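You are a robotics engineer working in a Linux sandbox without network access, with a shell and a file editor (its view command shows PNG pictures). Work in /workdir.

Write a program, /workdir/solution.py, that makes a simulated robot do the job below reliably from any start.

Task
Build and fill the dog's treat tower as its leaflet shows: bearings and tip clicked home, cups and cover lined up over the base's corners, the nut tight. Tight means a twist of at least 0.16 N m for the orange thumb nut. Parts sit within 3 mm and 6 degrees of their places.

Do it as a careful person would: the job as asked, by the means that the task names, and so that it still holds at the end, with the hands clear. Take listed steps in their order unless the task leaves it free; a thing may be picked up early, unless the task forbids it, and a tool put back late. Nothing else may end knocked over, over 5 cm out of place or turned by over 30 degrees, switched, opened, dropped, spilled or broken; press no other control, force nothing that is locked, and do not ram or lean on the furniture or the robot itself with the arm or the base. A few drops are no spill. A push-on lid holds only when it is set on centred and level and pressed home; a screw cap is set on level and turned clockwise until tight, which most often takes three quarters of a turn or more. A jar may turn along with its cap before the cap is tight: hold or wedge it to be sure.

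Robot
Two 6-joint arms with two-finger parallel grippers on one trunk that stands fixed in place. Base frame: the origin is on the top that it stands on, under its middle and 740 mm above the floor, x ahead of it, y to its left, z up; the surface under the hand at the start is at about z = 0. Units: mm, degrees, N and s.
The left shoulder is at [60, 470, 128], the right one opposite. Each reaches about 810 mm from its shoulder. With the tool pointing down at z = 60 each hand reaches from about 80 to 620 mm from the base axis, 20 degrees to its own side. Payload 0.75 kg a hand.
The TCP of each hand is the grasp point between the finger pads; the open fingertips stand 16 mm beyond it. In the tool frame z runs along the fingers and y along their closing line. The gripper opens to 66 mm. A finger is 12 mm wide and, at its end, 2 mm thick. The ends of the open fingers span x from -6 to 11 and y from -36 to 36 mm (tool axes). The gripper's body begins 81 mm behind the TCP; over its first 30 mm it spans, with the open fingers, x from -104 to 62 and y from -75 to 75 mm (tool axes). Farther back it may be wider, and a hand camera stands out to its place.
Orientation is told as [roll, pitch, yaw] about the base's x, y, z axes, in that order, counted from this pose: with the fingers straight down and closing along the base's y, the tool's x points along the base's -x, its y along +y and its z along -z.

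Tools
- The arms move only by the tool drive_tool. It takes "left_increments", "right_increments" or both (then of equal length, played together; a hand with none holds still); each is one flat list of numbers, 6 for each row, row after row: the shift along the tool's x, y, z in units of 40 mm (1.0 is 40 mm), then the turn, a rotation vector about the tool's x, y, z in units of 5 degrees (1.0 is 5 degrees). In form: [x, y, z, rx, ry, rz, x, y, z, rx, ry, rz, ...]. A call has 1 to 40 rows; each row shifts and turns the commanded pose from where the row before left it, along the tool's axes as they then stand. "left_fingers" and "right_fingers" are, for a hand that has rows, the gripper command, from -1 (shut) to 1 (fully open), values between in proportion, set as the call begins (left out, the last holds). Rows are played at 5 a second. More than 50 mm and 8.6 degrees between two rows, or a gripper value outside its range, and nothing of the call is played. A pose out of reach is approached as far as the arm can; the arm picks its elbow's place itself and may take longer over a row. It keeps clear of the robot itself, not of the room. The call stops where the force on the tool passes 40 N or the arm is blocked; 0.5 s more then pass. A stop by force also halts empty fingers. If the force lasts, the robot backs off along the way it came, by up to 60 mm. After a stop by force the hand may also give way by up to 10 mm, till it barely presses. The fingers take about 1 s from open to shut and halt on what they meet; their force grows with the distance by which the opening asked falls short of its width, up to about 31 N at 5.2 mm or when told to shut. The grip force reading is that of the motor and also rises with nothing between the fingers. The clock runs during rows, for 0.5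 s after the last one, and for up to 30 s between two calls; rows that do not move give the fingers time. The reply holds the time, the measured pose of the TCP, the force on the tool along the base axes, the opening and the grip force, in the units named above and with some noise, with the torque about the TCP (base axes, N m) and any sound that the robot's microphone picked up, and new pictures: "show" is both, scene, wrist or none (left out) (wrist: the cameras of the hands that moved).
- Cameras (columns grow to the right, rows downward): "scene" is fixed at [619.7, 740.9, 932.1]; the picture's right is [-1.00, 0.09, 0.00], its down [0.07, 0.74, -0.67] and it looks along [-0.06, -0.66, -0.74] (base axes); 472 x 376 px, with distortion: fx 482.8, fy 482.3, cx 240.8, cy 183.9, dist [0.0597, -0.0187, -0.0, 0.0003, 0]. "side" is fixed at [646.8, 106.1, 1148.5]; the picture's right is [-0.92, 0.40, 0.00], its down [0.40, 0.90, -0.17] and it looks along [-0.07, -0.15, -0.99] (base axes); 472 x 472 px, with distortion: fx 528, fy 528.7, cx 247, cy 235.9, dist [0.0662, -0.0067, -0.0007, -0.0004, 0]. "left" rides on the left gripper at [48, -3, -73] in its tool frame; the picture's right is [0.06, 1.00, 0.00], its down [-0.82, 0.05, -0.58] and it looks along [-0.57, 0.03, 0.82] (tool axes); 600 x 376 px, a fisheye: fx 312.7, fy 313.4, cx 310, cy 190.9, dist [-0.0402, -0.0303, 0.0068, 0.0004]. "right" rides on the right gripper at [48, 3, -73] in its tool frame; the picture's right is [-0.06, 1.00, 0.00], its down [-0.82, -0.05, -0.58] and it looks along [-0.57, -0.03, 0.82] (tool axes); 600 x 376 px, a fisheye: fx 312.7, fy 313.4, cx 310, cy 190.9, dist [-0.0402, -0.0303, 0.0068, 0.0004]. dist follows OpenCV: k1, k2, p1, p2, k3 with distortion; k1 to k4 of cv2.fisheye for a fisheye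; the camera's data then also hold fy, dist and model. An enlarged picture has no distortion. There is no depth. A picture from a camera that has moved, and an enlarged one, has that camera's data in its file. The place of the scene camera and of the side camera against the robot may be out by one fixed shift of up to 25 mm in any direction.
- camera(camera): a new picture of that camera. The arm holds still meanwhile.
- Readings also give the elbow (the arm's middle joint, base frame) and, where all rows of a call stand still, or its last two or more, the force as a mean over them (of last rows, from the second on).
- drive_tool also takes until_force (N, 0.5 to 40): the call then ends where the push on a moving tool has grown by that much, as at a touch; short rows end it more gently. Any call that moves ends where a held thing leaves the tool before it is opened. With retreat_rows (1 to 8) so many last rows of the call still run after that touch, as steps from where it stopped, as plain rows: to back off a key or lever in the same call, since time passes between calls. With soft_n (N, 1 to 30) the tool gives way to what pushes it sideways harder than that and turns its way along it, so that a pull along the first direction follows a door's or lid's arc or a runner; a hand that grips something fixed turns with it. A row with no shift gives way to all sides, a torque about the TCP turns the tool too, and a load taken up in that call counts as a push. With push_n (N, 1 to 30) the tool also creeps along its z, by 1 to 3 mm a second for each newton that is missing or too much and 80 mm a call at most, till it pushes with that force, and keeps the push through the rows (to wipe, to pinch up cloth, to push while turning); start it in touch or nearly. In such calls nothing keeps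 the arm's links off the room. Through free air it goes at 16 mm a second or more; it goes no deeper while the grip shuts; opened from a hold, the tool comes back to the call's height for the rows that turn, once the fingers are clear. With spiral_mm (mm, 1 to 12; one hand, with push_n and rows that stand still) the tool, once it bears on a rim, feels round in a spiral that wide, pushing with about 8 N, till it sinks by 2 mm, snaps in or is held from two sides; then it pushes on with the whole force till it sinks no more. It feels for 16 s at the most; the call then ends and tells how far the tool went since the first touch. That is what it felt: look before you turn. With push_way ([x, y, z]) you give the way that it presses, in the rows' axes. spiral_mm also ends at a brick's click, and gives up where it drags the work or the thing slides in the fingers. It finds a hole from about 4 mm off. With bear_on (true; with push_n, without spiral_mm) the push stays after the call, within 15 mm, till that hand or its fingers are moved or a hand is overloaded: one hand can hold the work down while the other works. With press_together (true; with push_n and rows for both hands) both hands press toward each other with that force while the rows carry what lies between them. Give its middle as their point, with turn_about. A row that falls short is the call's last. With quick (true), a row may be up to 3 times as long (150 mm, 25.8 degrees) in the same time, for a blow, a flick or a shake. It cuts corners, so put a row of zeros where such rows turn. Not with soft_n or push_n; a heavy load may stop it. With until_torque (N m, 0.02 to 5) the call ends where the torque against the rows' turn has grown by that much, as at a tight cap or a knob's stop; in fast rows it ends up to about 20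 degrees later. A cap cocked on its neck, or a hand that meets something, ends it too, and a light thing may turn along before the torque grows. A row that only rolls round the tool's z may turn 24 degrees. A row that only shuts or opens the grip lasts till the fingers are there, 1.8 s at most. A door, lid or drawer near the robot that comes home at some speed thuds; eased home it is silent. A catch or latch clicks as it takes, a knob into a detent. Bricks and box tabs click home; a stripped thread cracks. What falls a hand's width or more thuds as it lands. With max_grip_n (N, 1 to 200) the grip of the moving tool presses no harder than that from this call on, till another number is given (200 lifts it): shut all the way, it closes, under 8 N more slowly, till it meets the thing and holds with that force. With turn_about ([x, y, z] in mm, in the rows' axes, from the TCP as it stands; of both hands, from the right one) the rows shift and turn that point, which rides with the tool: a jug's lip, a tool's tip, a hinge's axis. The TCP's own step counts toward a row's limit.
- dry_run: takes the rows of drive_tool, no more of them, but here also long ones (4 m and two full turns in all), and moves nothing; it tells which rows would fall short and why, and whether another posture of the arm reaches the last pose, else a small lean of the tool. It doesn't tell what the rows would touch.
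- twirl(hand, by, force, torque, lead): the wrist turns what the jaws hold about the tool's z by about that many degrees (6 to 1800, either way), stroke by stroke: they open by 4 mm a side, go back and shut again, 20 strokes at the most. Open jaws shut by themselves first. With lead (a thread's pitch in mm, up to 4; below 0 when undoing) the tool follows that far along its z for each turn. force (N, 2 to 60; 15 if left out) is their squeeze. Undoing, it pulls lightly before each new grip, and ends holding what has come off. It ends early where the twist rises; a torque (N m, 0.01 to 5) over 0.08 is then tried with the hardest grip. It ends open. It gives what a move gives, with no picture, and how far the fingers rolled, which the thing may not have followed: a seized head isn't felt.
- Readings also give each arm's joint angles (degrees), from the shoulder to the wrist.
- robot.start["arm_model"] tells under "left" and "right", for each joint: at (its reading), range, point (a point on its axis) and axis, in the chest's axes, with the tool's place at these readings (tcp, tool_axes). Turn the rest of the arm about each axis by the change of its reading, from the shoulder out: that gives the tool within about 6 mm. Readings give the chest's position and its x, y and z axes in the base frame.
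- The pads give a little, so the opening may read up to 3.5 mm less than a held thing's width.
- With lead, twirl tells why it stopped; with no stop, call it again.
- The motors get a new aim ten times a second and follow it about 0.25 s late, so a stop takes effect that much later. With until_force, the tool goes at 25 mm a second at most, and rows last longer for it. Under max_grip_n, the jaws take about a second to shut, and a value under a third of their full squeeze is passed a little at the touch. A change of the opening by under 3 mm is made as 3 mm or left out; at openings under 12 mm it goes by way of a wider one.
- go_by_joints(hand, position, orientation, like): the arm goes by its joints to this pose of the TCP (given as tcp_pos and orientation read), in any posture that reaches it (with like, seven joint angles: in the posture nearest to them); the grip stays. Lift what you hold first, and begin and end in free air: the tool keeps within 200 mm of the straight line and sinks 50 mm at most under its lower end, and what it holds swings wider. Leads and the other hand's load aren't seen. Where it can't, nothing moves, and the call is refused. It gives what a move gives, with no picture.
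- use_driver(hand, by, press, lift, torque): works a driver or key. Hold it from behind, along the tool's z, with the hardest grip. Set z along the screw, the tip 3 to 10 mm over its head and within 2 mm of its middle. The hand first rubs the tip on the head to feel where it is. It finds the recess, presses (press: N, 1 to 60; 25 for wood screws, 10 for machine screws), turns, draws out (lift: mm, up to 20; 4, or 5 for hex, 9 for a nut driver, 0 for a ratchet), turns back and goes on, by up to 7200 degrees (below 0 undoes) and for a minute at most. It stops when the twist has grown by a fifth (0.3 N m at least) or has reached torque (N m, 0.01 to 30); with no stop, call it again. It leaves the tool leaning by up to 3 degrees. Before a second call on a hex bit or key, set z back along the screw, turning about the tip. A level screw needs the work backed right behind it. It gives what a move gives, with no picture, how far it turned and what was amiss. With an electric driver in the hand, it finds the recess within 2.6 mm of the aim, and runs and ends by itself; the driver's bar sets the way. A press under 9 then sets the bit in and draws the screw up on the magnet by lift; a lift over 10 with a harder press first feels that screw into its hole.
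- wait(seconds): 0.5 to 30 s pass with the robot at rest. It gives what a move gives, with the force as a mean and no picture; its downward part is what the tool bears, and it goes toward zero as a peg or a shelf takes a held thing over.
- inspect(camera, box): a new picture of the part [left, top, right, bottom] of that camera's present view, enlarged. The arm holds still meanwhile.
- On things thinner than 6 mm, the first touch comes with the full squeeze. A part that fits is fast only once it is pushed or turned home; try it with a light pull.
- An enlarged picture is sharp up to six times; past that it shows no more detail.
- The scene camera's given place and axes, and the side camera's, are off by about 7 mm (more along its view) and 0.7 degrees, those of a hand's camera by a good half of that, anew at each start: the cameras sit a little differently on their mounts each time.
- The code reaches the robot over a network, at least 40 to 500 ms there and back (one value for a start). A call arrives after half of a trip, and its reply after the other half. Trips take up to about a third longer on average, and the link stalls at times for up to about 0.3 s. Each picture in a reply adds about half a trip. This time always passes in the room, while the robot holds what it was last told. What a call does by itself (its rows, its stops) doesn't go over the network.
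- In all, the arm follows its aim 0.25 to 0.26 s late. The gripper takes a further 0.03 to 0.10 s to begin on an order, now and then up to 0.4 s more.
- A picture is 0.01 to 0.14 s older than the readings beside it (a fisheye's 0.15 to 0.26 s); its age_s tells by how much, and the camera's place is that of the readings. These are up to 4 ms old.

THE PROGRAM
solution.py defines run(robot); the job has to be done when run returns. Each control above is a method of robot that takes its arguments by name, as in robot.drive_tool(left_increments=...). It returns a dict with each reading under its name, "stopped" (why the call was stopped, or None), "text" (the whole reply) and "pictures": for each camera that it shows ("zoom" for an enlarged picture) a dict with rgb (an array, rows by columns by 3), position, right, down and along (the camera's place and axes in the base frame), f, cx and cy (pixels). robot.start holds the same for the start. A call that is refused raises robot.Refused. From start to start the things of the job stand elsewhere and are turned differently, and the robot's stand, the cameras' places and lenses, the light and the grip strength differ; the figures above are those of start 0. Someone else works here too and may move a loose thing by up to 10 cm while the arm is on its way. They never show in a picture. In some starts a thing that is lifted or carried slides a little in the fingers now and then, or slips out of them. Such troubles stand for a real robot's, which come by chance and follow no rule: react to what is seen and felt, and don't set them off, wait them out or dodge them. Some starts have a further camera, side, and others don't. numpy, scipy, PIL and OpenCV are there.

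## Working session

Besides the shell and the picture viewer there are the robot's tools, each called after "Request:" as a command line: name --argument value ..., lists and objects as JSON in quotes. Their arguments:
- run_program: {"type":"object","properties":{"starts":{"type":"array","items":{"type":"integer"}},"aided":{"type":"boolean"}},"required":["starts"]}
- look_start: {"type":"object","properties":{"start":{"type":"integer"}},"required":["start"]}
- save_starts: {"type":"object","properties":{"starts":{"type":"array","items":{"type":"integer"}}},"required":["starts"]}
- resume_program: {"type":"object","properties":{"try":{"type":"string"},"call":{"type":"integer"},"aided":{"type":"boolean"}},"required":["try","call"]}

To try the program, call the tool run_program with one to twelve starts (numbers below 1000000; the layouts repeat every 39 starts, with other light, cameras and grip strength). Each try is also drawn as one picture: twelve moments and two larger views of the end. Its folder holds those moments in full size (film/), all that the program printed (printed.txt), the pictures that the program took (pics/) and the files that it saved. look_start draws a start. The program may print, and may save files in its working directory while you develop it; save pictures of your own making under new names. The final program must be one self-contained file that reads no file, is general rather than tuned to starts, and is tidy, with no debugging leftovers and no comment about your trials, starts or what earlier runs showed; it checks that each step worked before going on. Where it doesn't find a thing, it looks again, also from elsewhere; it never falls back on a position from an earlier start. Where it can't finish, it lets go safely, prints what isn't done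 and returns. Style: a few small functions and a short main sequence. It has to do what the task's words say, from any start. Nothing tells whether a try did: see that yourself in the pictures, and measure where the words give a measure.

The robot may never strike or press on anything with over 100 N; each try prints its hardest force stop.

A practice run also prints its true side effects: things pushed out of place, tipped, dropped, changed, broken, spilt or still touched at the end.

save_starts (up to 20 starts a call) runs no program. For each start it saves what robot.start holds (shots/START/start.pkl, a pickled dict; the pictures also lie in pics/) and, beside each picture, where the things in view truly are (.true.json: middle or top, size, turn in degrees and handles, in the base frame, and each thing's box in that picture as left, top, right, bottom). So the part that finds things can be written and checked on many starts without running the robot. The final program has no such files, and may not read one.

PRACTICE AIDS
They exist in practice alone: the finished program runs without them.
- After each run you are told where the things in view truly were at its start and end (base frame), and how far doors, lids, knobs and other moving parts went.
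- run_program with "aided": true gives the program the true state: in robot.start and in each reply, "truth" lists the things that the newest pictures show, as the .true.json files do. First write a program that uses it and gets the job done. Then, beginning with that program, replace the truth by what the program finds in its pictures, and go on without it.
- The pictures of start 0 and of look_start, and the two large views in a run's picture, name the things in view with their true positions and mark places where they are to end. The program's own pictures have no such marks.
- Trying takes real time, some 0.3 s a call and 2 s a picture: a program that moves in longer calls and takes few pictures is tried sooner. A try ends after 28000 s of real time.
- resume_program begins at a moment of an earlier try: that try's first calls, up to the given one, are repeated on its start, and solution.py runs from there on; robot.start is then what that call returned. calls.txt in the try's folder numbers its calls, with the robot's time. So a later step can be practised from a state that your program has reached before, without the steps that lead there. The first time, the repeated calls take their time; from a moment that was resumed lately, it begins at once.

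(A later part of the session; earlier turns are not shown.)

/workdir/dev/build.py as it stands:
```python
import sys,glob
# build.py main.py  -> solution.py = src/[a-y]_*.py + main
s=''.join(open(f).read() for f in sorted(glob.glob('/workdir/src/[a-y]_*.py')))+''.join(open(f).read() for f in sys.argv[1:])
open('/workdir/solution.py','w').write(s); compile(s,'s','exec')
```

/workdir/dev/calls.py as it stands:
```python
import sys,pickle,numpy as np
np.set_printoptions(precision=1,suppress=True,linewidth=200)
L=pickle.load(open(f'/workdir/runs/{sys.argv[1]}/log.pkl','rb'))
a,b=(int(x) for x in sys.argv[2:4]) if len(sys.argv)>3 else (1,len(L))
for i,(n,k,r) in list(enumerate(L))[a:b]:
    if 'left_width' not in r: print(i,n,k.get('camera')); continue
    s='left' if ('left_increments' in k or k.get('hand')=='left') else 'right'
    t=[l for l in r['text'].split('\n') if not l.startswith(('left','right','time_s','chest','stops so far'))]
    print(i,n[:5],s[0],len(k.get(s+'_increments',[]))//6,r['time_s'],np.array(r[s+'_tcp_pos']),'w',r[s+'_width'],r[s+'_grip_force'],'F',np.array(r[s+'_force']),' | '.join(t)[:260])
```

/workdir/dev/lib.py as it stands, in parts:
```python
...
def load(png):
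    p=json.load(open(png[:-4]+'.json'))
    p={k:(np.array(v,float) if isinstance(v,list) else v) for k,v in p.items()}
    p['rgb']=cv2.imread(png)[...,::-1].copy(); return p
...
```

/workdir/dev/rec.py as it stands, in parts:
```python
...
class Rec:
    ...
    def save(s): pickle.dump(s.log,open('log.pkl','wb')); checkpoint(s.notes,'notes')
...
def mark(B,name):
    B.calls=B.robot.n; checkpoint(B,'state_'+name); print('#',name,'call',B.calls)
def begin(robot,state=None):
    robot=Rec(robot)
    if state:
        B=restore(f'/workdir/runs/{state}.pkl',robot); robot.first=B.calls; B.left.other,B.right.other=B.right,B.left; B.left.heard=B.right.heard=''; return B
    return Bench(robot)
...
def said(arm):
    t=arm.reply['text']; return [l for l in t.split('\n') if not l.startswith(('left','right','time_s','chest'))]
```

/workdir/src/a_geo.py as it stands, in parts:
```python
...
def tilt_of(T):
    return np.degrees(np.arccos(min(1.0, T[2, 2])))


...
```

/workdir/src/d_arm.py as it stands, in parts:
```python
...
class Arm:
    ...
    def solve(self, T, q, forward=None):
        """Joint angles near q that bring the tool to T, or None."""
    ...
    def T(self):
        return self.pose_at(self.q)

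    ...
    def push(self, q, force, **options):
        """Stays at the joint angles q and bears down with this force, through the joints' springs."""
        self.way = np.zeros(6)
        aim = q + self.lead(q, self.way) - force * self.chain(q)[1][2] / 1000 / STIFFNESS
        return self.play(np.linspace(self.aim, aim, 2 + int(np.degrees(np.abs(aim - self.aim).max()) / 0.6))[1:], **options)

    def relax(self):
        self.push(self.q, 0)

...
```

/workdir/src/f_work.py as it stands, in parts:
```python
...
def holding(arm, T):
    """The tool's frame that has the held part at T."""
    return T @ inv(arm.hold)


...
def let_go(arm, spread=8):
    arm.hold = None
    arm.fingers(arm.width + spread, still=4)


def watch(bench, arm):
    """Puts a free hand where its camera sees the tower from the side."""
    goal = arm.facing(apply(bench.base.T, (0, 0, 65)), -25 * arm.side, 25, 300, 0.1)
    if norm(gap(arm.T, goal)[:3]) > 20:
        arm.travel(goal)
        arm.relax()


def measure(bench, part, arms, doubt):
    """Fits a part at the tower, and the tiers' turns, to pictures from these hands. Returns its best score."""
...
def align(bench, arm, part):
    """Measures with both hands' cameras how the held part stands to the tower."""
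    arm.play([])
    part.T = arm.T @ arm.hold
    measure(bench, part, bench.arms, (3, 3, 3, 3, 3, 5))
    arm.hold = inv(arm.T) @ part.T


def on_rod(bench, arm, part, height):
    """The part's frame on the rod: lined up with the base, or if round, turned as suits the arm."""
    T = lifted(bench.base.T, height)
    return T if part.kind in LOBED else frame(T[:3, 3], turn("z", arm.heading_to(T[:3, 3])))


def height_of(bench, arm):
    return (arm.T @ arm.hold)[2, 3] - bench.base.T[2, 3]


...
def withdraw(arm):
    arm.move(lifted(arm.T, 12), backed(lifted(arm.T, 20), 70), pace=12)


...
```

Request:
resume_program --try "029_start4" --call 623

```text
start 4: the program ran to its end; ended at 1114 s after 69 calls; force stops 0; side effects: tower tip is still touched; picture: runs/031_start4/film.png
truly, at the start (base frame, mm): cup tier middle [601.0, -170.0, 19.0], turned 90.0 degrees; liver treat middle [625.0, 195.0, 17.0], turned 90.0 degrees; liver treat middle [570.0, 255.0, 17.0], turned 140.0 degrees; liver treat middle [515.0, 315.0, 17.0], turned -170.0 degrees; cup tier middle [455.0, -315.0, 19.0], turned 90.0 degrees; spinach treat middle [570.0, 195.0, 17.0], turned 115.0 degrees; spinach treat middle [515.0, 255.0, 17.0], turned 165.0 degrees; spinach treat middle [625.0, 315.0, 17.0], turned -145.0 degrees; cup tier middle [601.0, -315.0, 19.0], turned 90.0 degrees; oat treat middle [515.0, 195.0, 17.0], turned 140.0 degrees; oat treat middle [625.0, 255.0, 17.0], turned -170.0 degrees; oat treat middle [570.0, 315.0, 17.0], turned -120.0 degrees; treat tower cover middle [455.0, -170.0, 17.0], turned 90.0 degrees; skate bearing middle [430.0, 180.0, 19.0], turned 90.0 degrees; skate bearing middle [430.0, 240.0, 19.0], turned 90.0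 degrees; skate bearing middle [430.0, 300.0, 19.0], turned 90.0 degrees
truly, at the end (base frame, mm): cup tier middle [494.0, -11.0, 31.0], turned 89.0 degrees; cup tier middle [494.0, -11.0, 52.0], turned 90.0 degrees; spinach treat middle [528.0, 29.0, 53.0], turned 180.0 degrees; cup tier middle [494.0, -10.0, 73.0], turned 85.0 degrees; oat treat middle [525.0, -58.0, 74.0], turned 126.0 degrees; oat treat middle [534.0, 26.0, 74.0], turned 177.0 degrees; treat tower cover middle [495.0, -8.0, 92.0], turned 74.0 degrees; skate bearing middle [506.0, -11.0, 60.0], turned 111.0 degrees; skate bearing middle [506.0, -11.0, 81.0], turned 99.0 degrees; orange thumb nut middle [506.0, -12.0, 101.0], turned 35.0 degrees; post tip middle [506.0, -12.0, 127.0], turned 82.0 degrees; treat tower base middle [494.0, -11.0, 65.0], turned 89.0 degrees; long plywood board middle [526.0, -11.0, 10.0], turned 90.0 degrees; treat tower leaflet middle [261.0, -36.0, 133.0], turned 90.0 degrees
sweep -40 off [1.71 2.28 5.17] -0.0 w 27.0 16.2 0.07 []
sweep -40 off [ 1.32  1.94 -1.19] 0.1 w 28.3 16.2 0.07 []
sweep -40 off [ 1.19  1.47 -0.41] -0.2 w 29.1 16.2 0.09 []
sweep -40 off [ 1.25  1.78 -0.45] 0.4 w 28.9 16.0 0.04 []
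sweep 20 off [-1.85  0.18 -1.18] -0.1 w 27.7 16.0 0.08 []
sweep 0 off [-0.71  0.94 -1.07] 0.6 w 27.3 14.4 -0.01 []
sweep -20 off [ 0.41  1.46 -1.13] 0.7 w 27.2 16.3 0.06 []
sweep -40 off [ 1.38  1.84 -1.04] 0.0 w 27.2 16.5 0.1 []
sweep 20 off [-1.91  0.11 -1.73] -0.7 w 28.1 16.0 0.26 []
sweep 0 off [-0.17  0.02 -1.6 ] -0.4 w 29.0 16.6 0.11 []
sweep -20 off [ 0.11  1.25 -1.08] 0.1 w 28.1 16.0 0.11 []
sweep -40 off [ 0.74  0.55 -1.26] -1.0 w 28.5 17.1 0.39 []
align nut [0.64 0.66] [-0.01 -0.42 -0.05  0.32 -0.13 -0.  ]
h 85.9500258533625 [  0.02  -0.27   0.01  -4.61 -15.92]
# tight call 667
sight tip 1.00 [0.48 1.52 4.69 0.   0.   0.  ]
True
align tip [0.69 0.83] [-0.84  0.08 -0.19 -0.23  0.78  0.  ]
h 128.8842085719757
peck off [ 0.15 -0.99  2.38] w 17.1 F [-2.4  2.2  5.6] 
align tip [0.68 0.84] [-0.33 -0.07 -0.19  0.43 -0.51 -0.  ]
h 109.08630824664587 [ -0.17  -1.08 109.09]
# tip_on call 692
```

```bash
cd /workdir
cat > dev/x8.py <<'EOF'
def run(robot):
    B=begin(robot,'031_start4/state_tip_on')
    try:
        arm=B.left; part=next(p for p in B.loose if p.kind=='tip')
        for force in (8,12,16,20,24,28):
            q=arm.solve(holding(arm,on_rod(B,arm,part,height_of(B,arm))),arm.q)
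            arm.push(q,force,still=3); print(force,arm.force,arm.width,said(arm),'h',height_of(B,arm))
            if 'snap' in arm.heard or 'click' in arm.heard: break
        arm.relax()
        align(B,arm,part); print('h',height_of(B,arm), part.T[:3,3]-B.base.T[:3,3])
        let_go(arm); withdraw(arm); watch(B,arm)
        measure(B,part,B.arms,(1,1,3,3,3,0)); print(part.T[:3,3]-B.base.T[:3,3],tilt_of(part.T))
        mark(B,'tip')
    finally: B.robot.save()
EOF
python3 dev/build.py dev/rec.py dev/x8.py
```

```text
(no output)
```

Request:
resume_program --try "031_start4" --call 692

```text
start 4: the program ran to its end; ended at 1140 s after 23 calls; force stops 0; side effects: none; picture: runs/032_start4/film.png
truly, at the start (base frame, mm): cup tier middle [601.0, -170.0, 19.0], turned 90.0 degrees; liver treat middle [625.0, 195.0, 17.0], turned 90.0 degrees; liver treat middle [570.0, 255.0, 17.0], turned 140.0 degrees; liver treat middle [515.0, 315.0, 17.0], turned -170.0 degrees; cup tier middle [455.0, -315.0, 19.0], turned 90.0 degrees; spinach treat middle [570.0, 195.0, 17.0], turned 115.0 degrees; spinach treat middle [515.0, 255.0, 17.0], turned 165.0 degrees; spinach treat middle [625.0, 315.0, 17.0], turned -145.0 degrees; cup tier middle [601.0, -315.0, 19.0], turned 90.0 degrees; oat treat middle [515.0, 195.0, 17.0], turned 140.0 degrees; oat treat middle [625.0, 255.0, 17.0], turned -170.0 degrees; oat treat middle [570.0, 315.0, 17.0], turned -120.0 degrees; treat tower cover middle [455.0, -170.0, 17.0], turned 90.0 degrees; skate bearing middle [430.0, 180.0, 19.0], turned 90.0 degrees; skate bearing middle [430.0, 240.0, 19.0], turned 90.0 degrees; skate bearing middle [430.0, 300.0, 19.0], turned 90.0 degrees
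truly, at the end (base frame, mm): cup tier middle [494.0, -11.0, 31.0], turned 89.0 degrees; cup tier middle [494.0, -11.0, 52.0], turned 90.0 degrees; spinach treat middle [528.0, 30.0, 53.0], turned 180.0 degrees; cup tier middle [494.0, -10.0, 73.0], turned 85.0 degrees; oat treat middle [525.0, -58.0, 73.0], turned 126.0 degrees; oat treat middle [534.0, 26.0, 74.0], turned 177.0 degrees; treat tower cover middle [495.0, -8.0, 92.0], turned 74.0 degrees; skate bearing middle [506.0, -11.0, 60.0], turned 111.0 degrees; skate bearing middle [506.0, -11.0, 81.0], turned 99.0 degrees; orange thumb nut middle [506.0, -11.0, 101.0], turned 35.0 degrees; post tip middle [506.0, -11.0, 120.0], turned 82.0 degrees; treat tower base middle [494.0, -11.0, 65.0], turned 90.0 degrees; treat tower leaflet middle [261.0, -36.0, 133.0], turned 90.0 degrees; long plywood board middle [526.0, -11.0, 10.0], turned 90.0 degrees
8 [ 1.3 -1.7  4.4] 17.1 [] h 108.36236128251173
12 [ 2.8 -3.1 10. ] 17.1 [] h 107.16274494720655
16 [ 4.9 -6.1 13.9] 17.1 [] h 106.1703989617746
20 [ 6.  -5.4 15.9] 17.1 [] h 103.66255712853658
24 [ 5.5 -5.3 25.7] 17.1 ['heard: snap'] h 101.86129005272743
align tip [0.67 0.87] [ 0.37 -0.42 -0.05  0.07 -0.43  0.  ]
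h 102.11125351218897 [ -0.34  -0.83 102.11]
align tip [0.99 1.  ] [ 0.    0.32 -0.14  0.26 -0.2  -0.  ]
[ -0.34  -0.52 101.97] 0.7560117399016242
# tip call 715
```

```bash
cd /workdir; python3 - <<'EOF'
import cv2,numpy as np
a=cv2.imread('runs/032_start4/d002_align.jpg')
cv2.imwrite('/tmp/a.png',cv2.resize(a,None,fx=.7,fy=.7))
EOF
```

```text
(no output)
```

View /tmp/a.png

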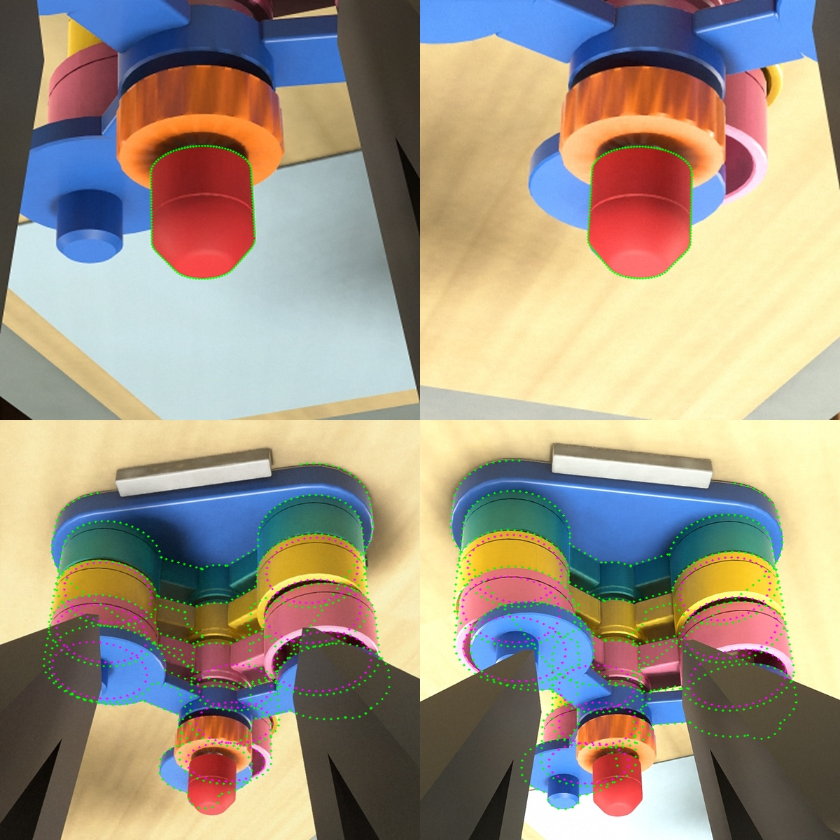

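View /workdir/runs/025_start4/d020_align.jpg

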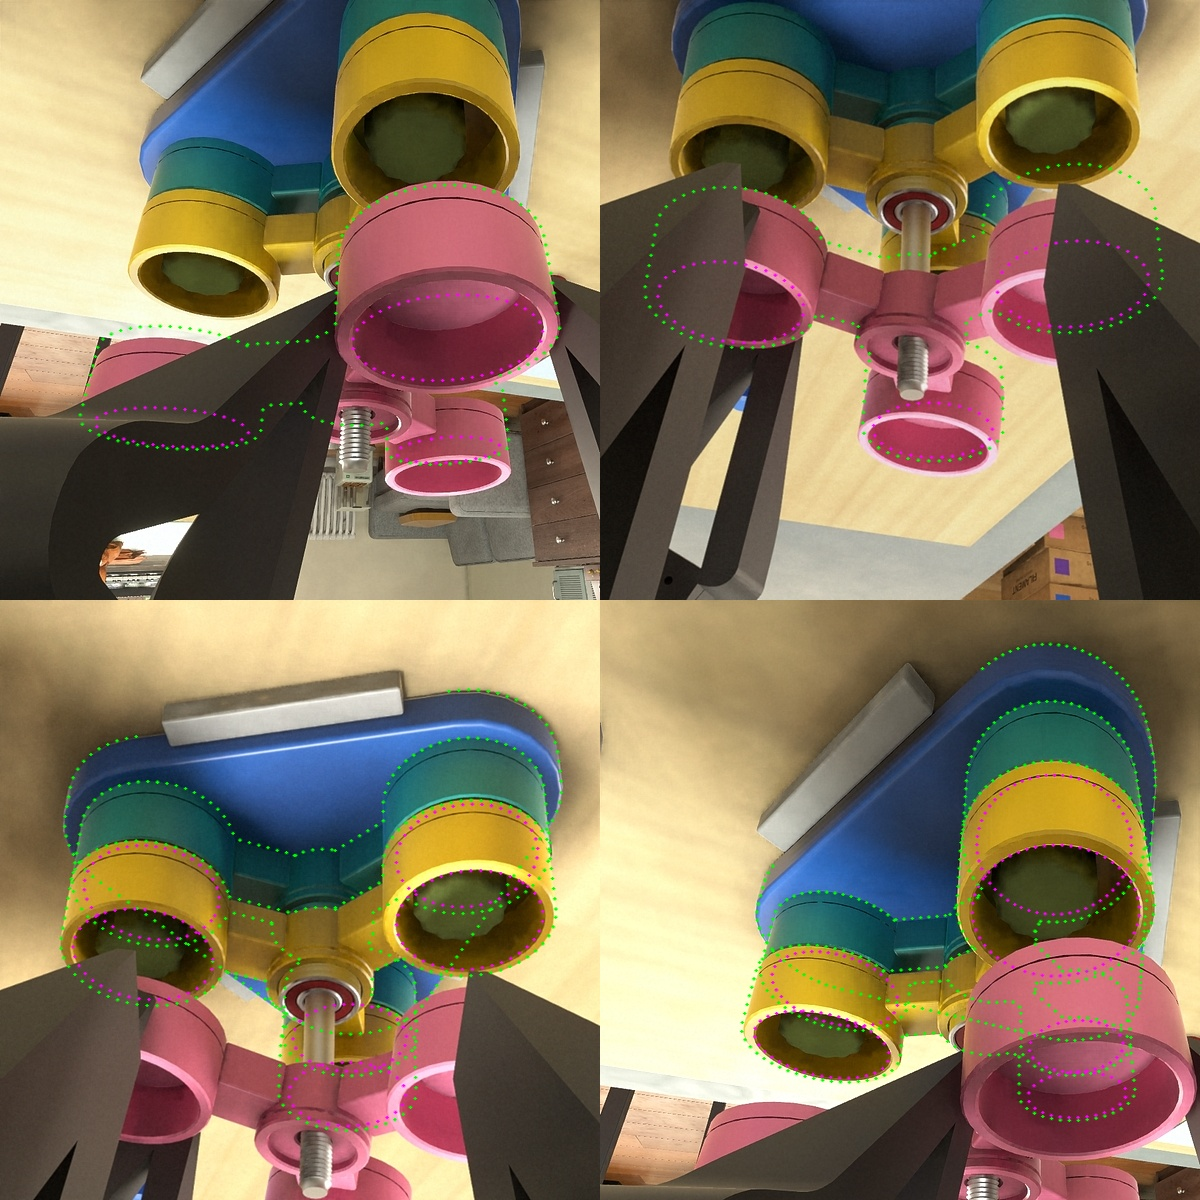

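```bash
cd /workdir; python3 dev/calls.py 025_start4 150 176 | grep -v inspect | cut -c1-220; echo; python3 dev/calls.py 025_start4 282 300 | grep -v inspect | cut -c1-220;echo; python3 dev/calls.py 025_start4 26 50 | grep -v inspect | cut -c1-220
```

```text
150 drive r 1 499.1 [459.2 -11.1 155.7] w 40.8 27.6 F [1.3 2.1 0.5] 
153 drive r 6 501.8 [461.2  -9.4 144.4] w 40.8 27.7 F [-2.8 -4.6 -0.9] 
154 drive r 5 503.4 [460.6 -10.  134.5] w 40.8 27.7 F [ 0.7 -0.3  1.5] 
155 drive r 1 504.3 [460.6 -10.  134.3] w 40.8 28.4 F [ 0.  -0.7  1.7] 
156 drive l 1 505.1 [449.3 152.7 210.9] w 26.6 0.0 F [-0.2 -0.5  0.9] 
159 drive r 1 506.4 [460.6  -9.9 133.7] w 40.8 27.9 F [-1.1  0.2  0.6] 
162 drive r 11 510.1 [461.6  -7.4 105.9] w 41.0 27.4 F [-6.6 -5.6 16.9] 
163 drive r 1 511.0 [461.7  -7.4 105.9] w 40.9 27.5 F [-7.1 -4.1 16.1] 
164 drive l 1 511.8 [449.2 152.7 211.1] w 26.6 0.1 F [-0.2  0.   0.3] 
167 drive r 1 513.0 [461.9  -7.2 105.9] w 41.0 27.9 F [-4.7 -4.4 15.4] 
170 drive r 11 516.7 [463.4  -3.8 103.7] w 41.5 28.0 F [-5.9 -5.7 17.3] 
171 drive r 8 519.0 [463.9  -5.5  92.4] w 49.5 0.0 F [ 0.4  0.7 -3.4] 
172 drive r 12 522.1 [433.7 -26.9 171.2] w 49.5 0.0 F [4.3 5.5 0.7] 
173 drive r 13 525.3 [ 449.  -163.5  199.5] w 49.5 0.1 F [ 0.7 -0.7 -1.8] 
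174 drive r 2 526.4 [ 448.9 -163.3  199.8] w 49.5 0.0 F [1.1 0.2 0.6] 
175 drive l 1 527.2 [449.  152.6 211.4] w 26.6 0.0 F [ 0.  -0.1  0. ] 

283 drive r 1 691.2 [455.3  -9.7 136.7] w 12.6 27.9 F [1.1 1.  0.5] 
286 drive r 7 694.3 [455.1  -8.8 113.7] w 12.6 28.5 F [-1.   0.   3.1] 
287 drive r 1 695.1 [455.   -8.8 113.5] w 12.6 28.1 F [-0.9  0.   3.3] 
288 drive l 1 696.0 [450.6 153.4 210.1] w 26.5 0.0 F [ 0.3 -0.1  0.7] 
291 drive r 1 697.2 [454.9  -9.  112.7] w 12.6 27.8 F [-0.3 -0.6  1.4] 
294 drive r 5 699.9 [455.   -8.9 106.7] w 12.6 28.2 F [-4.  -6.7  1.1] 
295 drive r 6 701.7 [454.6  -9.  106. ] w 20.6 0.0 F [-0.2 -1.7 -1.1] 
296 drive r 13 705.0 [428.4 -25.4 191.1] w 20.6 0.0 F [ 2.3  2.7 -1. ] 
297 drive r 12 708.0 [ 450.2 -161.9  196.7] w 20.6 0.1 F [2.2 1.5 0.7] 
298 drive r 2 709.1 [ 449.9 -162.1  196.8] w 20.6 0.1 F [-0.6  0.2 -0.5] 
299 drive l 1 710.0 [450.6 153.5 210.1] w 26.5 0.0 F [-0.4  1.3  0. ] 

28 drive r 8 314.2 [460.6 -10.3 150.3] w 40.7 27.8 F [-2.1 -3.1 -2. ] 
29 drive r 4 315.6 [461.1 -10.4 146.8] w 40.7 27.9 F [1.6 2.3 0.4] 
30 drive r 6 317.5 [461.3 -10.6 135.7] w 40.7 27.7 F [0.6 0.1 1.1] 
31 drive r 1 318.3 [461.3 -10.6 135.3] w 40.7 27.8 F [ 0.  -0.3  0.9] 
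32 drive l 1 319.2 [448.8 152.6 209.4] w 26.5 0.0 F [ 1.4  0.4 -0.2] 
35 drive r 1 320.4 [461.3 -11.1 134.5] w 40.7 28.1 F [ 0.1 -0.1  1.1] 
38 drive r 15 324.8 [460.9 -10.3  68.7] w 40.7 27.8 F [0.8 0.3 1.9] 
39 drive r 1 325.6 [460.9 -10.3  68.4] w 40.7 27.8 F [-0.2  0.3  1.4] 
40 drive l 1 326.5 [449.  152.6 209.9] w 26.5 0.0 F [ 0.2  0.  -0.7] 
43 drive r 1 327.8 [460.4 -10.6  67.8] w 40.7 27.7 F [0.8 0.4 0.8] 
46 drive r 5 330.1 [460.1 -11.1  62.5] w 40.7 28.1 F [-1.8 -2.2  4.9] 
47 drive r 6 332.0 [459.9 -11.9  61. ] w 48.7 0.0 F [ 1.4  1.1 -0.7] 
48 drive r 11 334.8 [430.4 -29.3 142.5] w 48.7 0.1 F [ 3.9  4.7 -0.5] 
49 drive r 14 338.3 [ 448.9 -162.1  199.2] w 48.7 0.0 F [ 0.  -1.3 -1.4] 
```

```bash
cd /workdir
python3 - <<'EOF'
import pickle,glob
seen=set()
for f in sorted(glob.glob('runs/0[12]*/log.pkl')):
    try: L=pickle.load(open(f,'rb'))
    except Exception as e: continue
    for i,(n,k,r) in enumerate(L):
        if r.get('stopped'):
            s='left' if 'left_increments' in k else 'right'
            print(f[5:15],i,n,r.get(s+'_width'),r['stopped'][:150])
EOF
```

```text
013_start4 126 drive_tool 0.1 stopped in row 3 (left hand): the force on the tool passed its limit at 44 N (the readings are from after the stop); the commanded pose is now the mea
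017_start4 9 drive_tool 0.0 stopped in row 8 (right hand): the held thing left the tool; the commanded pose is now the measured one
017_start4 30 drive_tool 8.0 stopped in row 9 (right hand): the arm was blocked; the commanded pose is now the measured one
019_start4 20 drive_tool 0.0 stopped in row 18 (right hand): the held thing left the tool; the commanded pose is now the measured one
020_start4 81 drive_tool 40.8 stopped in row 24 (right hand): the force on the tool passed its limit at 40 N (the readings are from after the stop) (hand on the other arm); the com
022_start4 36 drive_tool 10.4 stopped in row 6 (left hand): the held thing left the tool; the commanded pose is now the measured one
024_start4 9 drive_tool 1.5 stopped in row 6 (right hand): the held thing left the tool; the commanded pose is now the measured one
029_start4 109 drive_tool 7.1 stopped in row 10 (left hand): the held thing left the tool; the commanded pose is now the measured one
```

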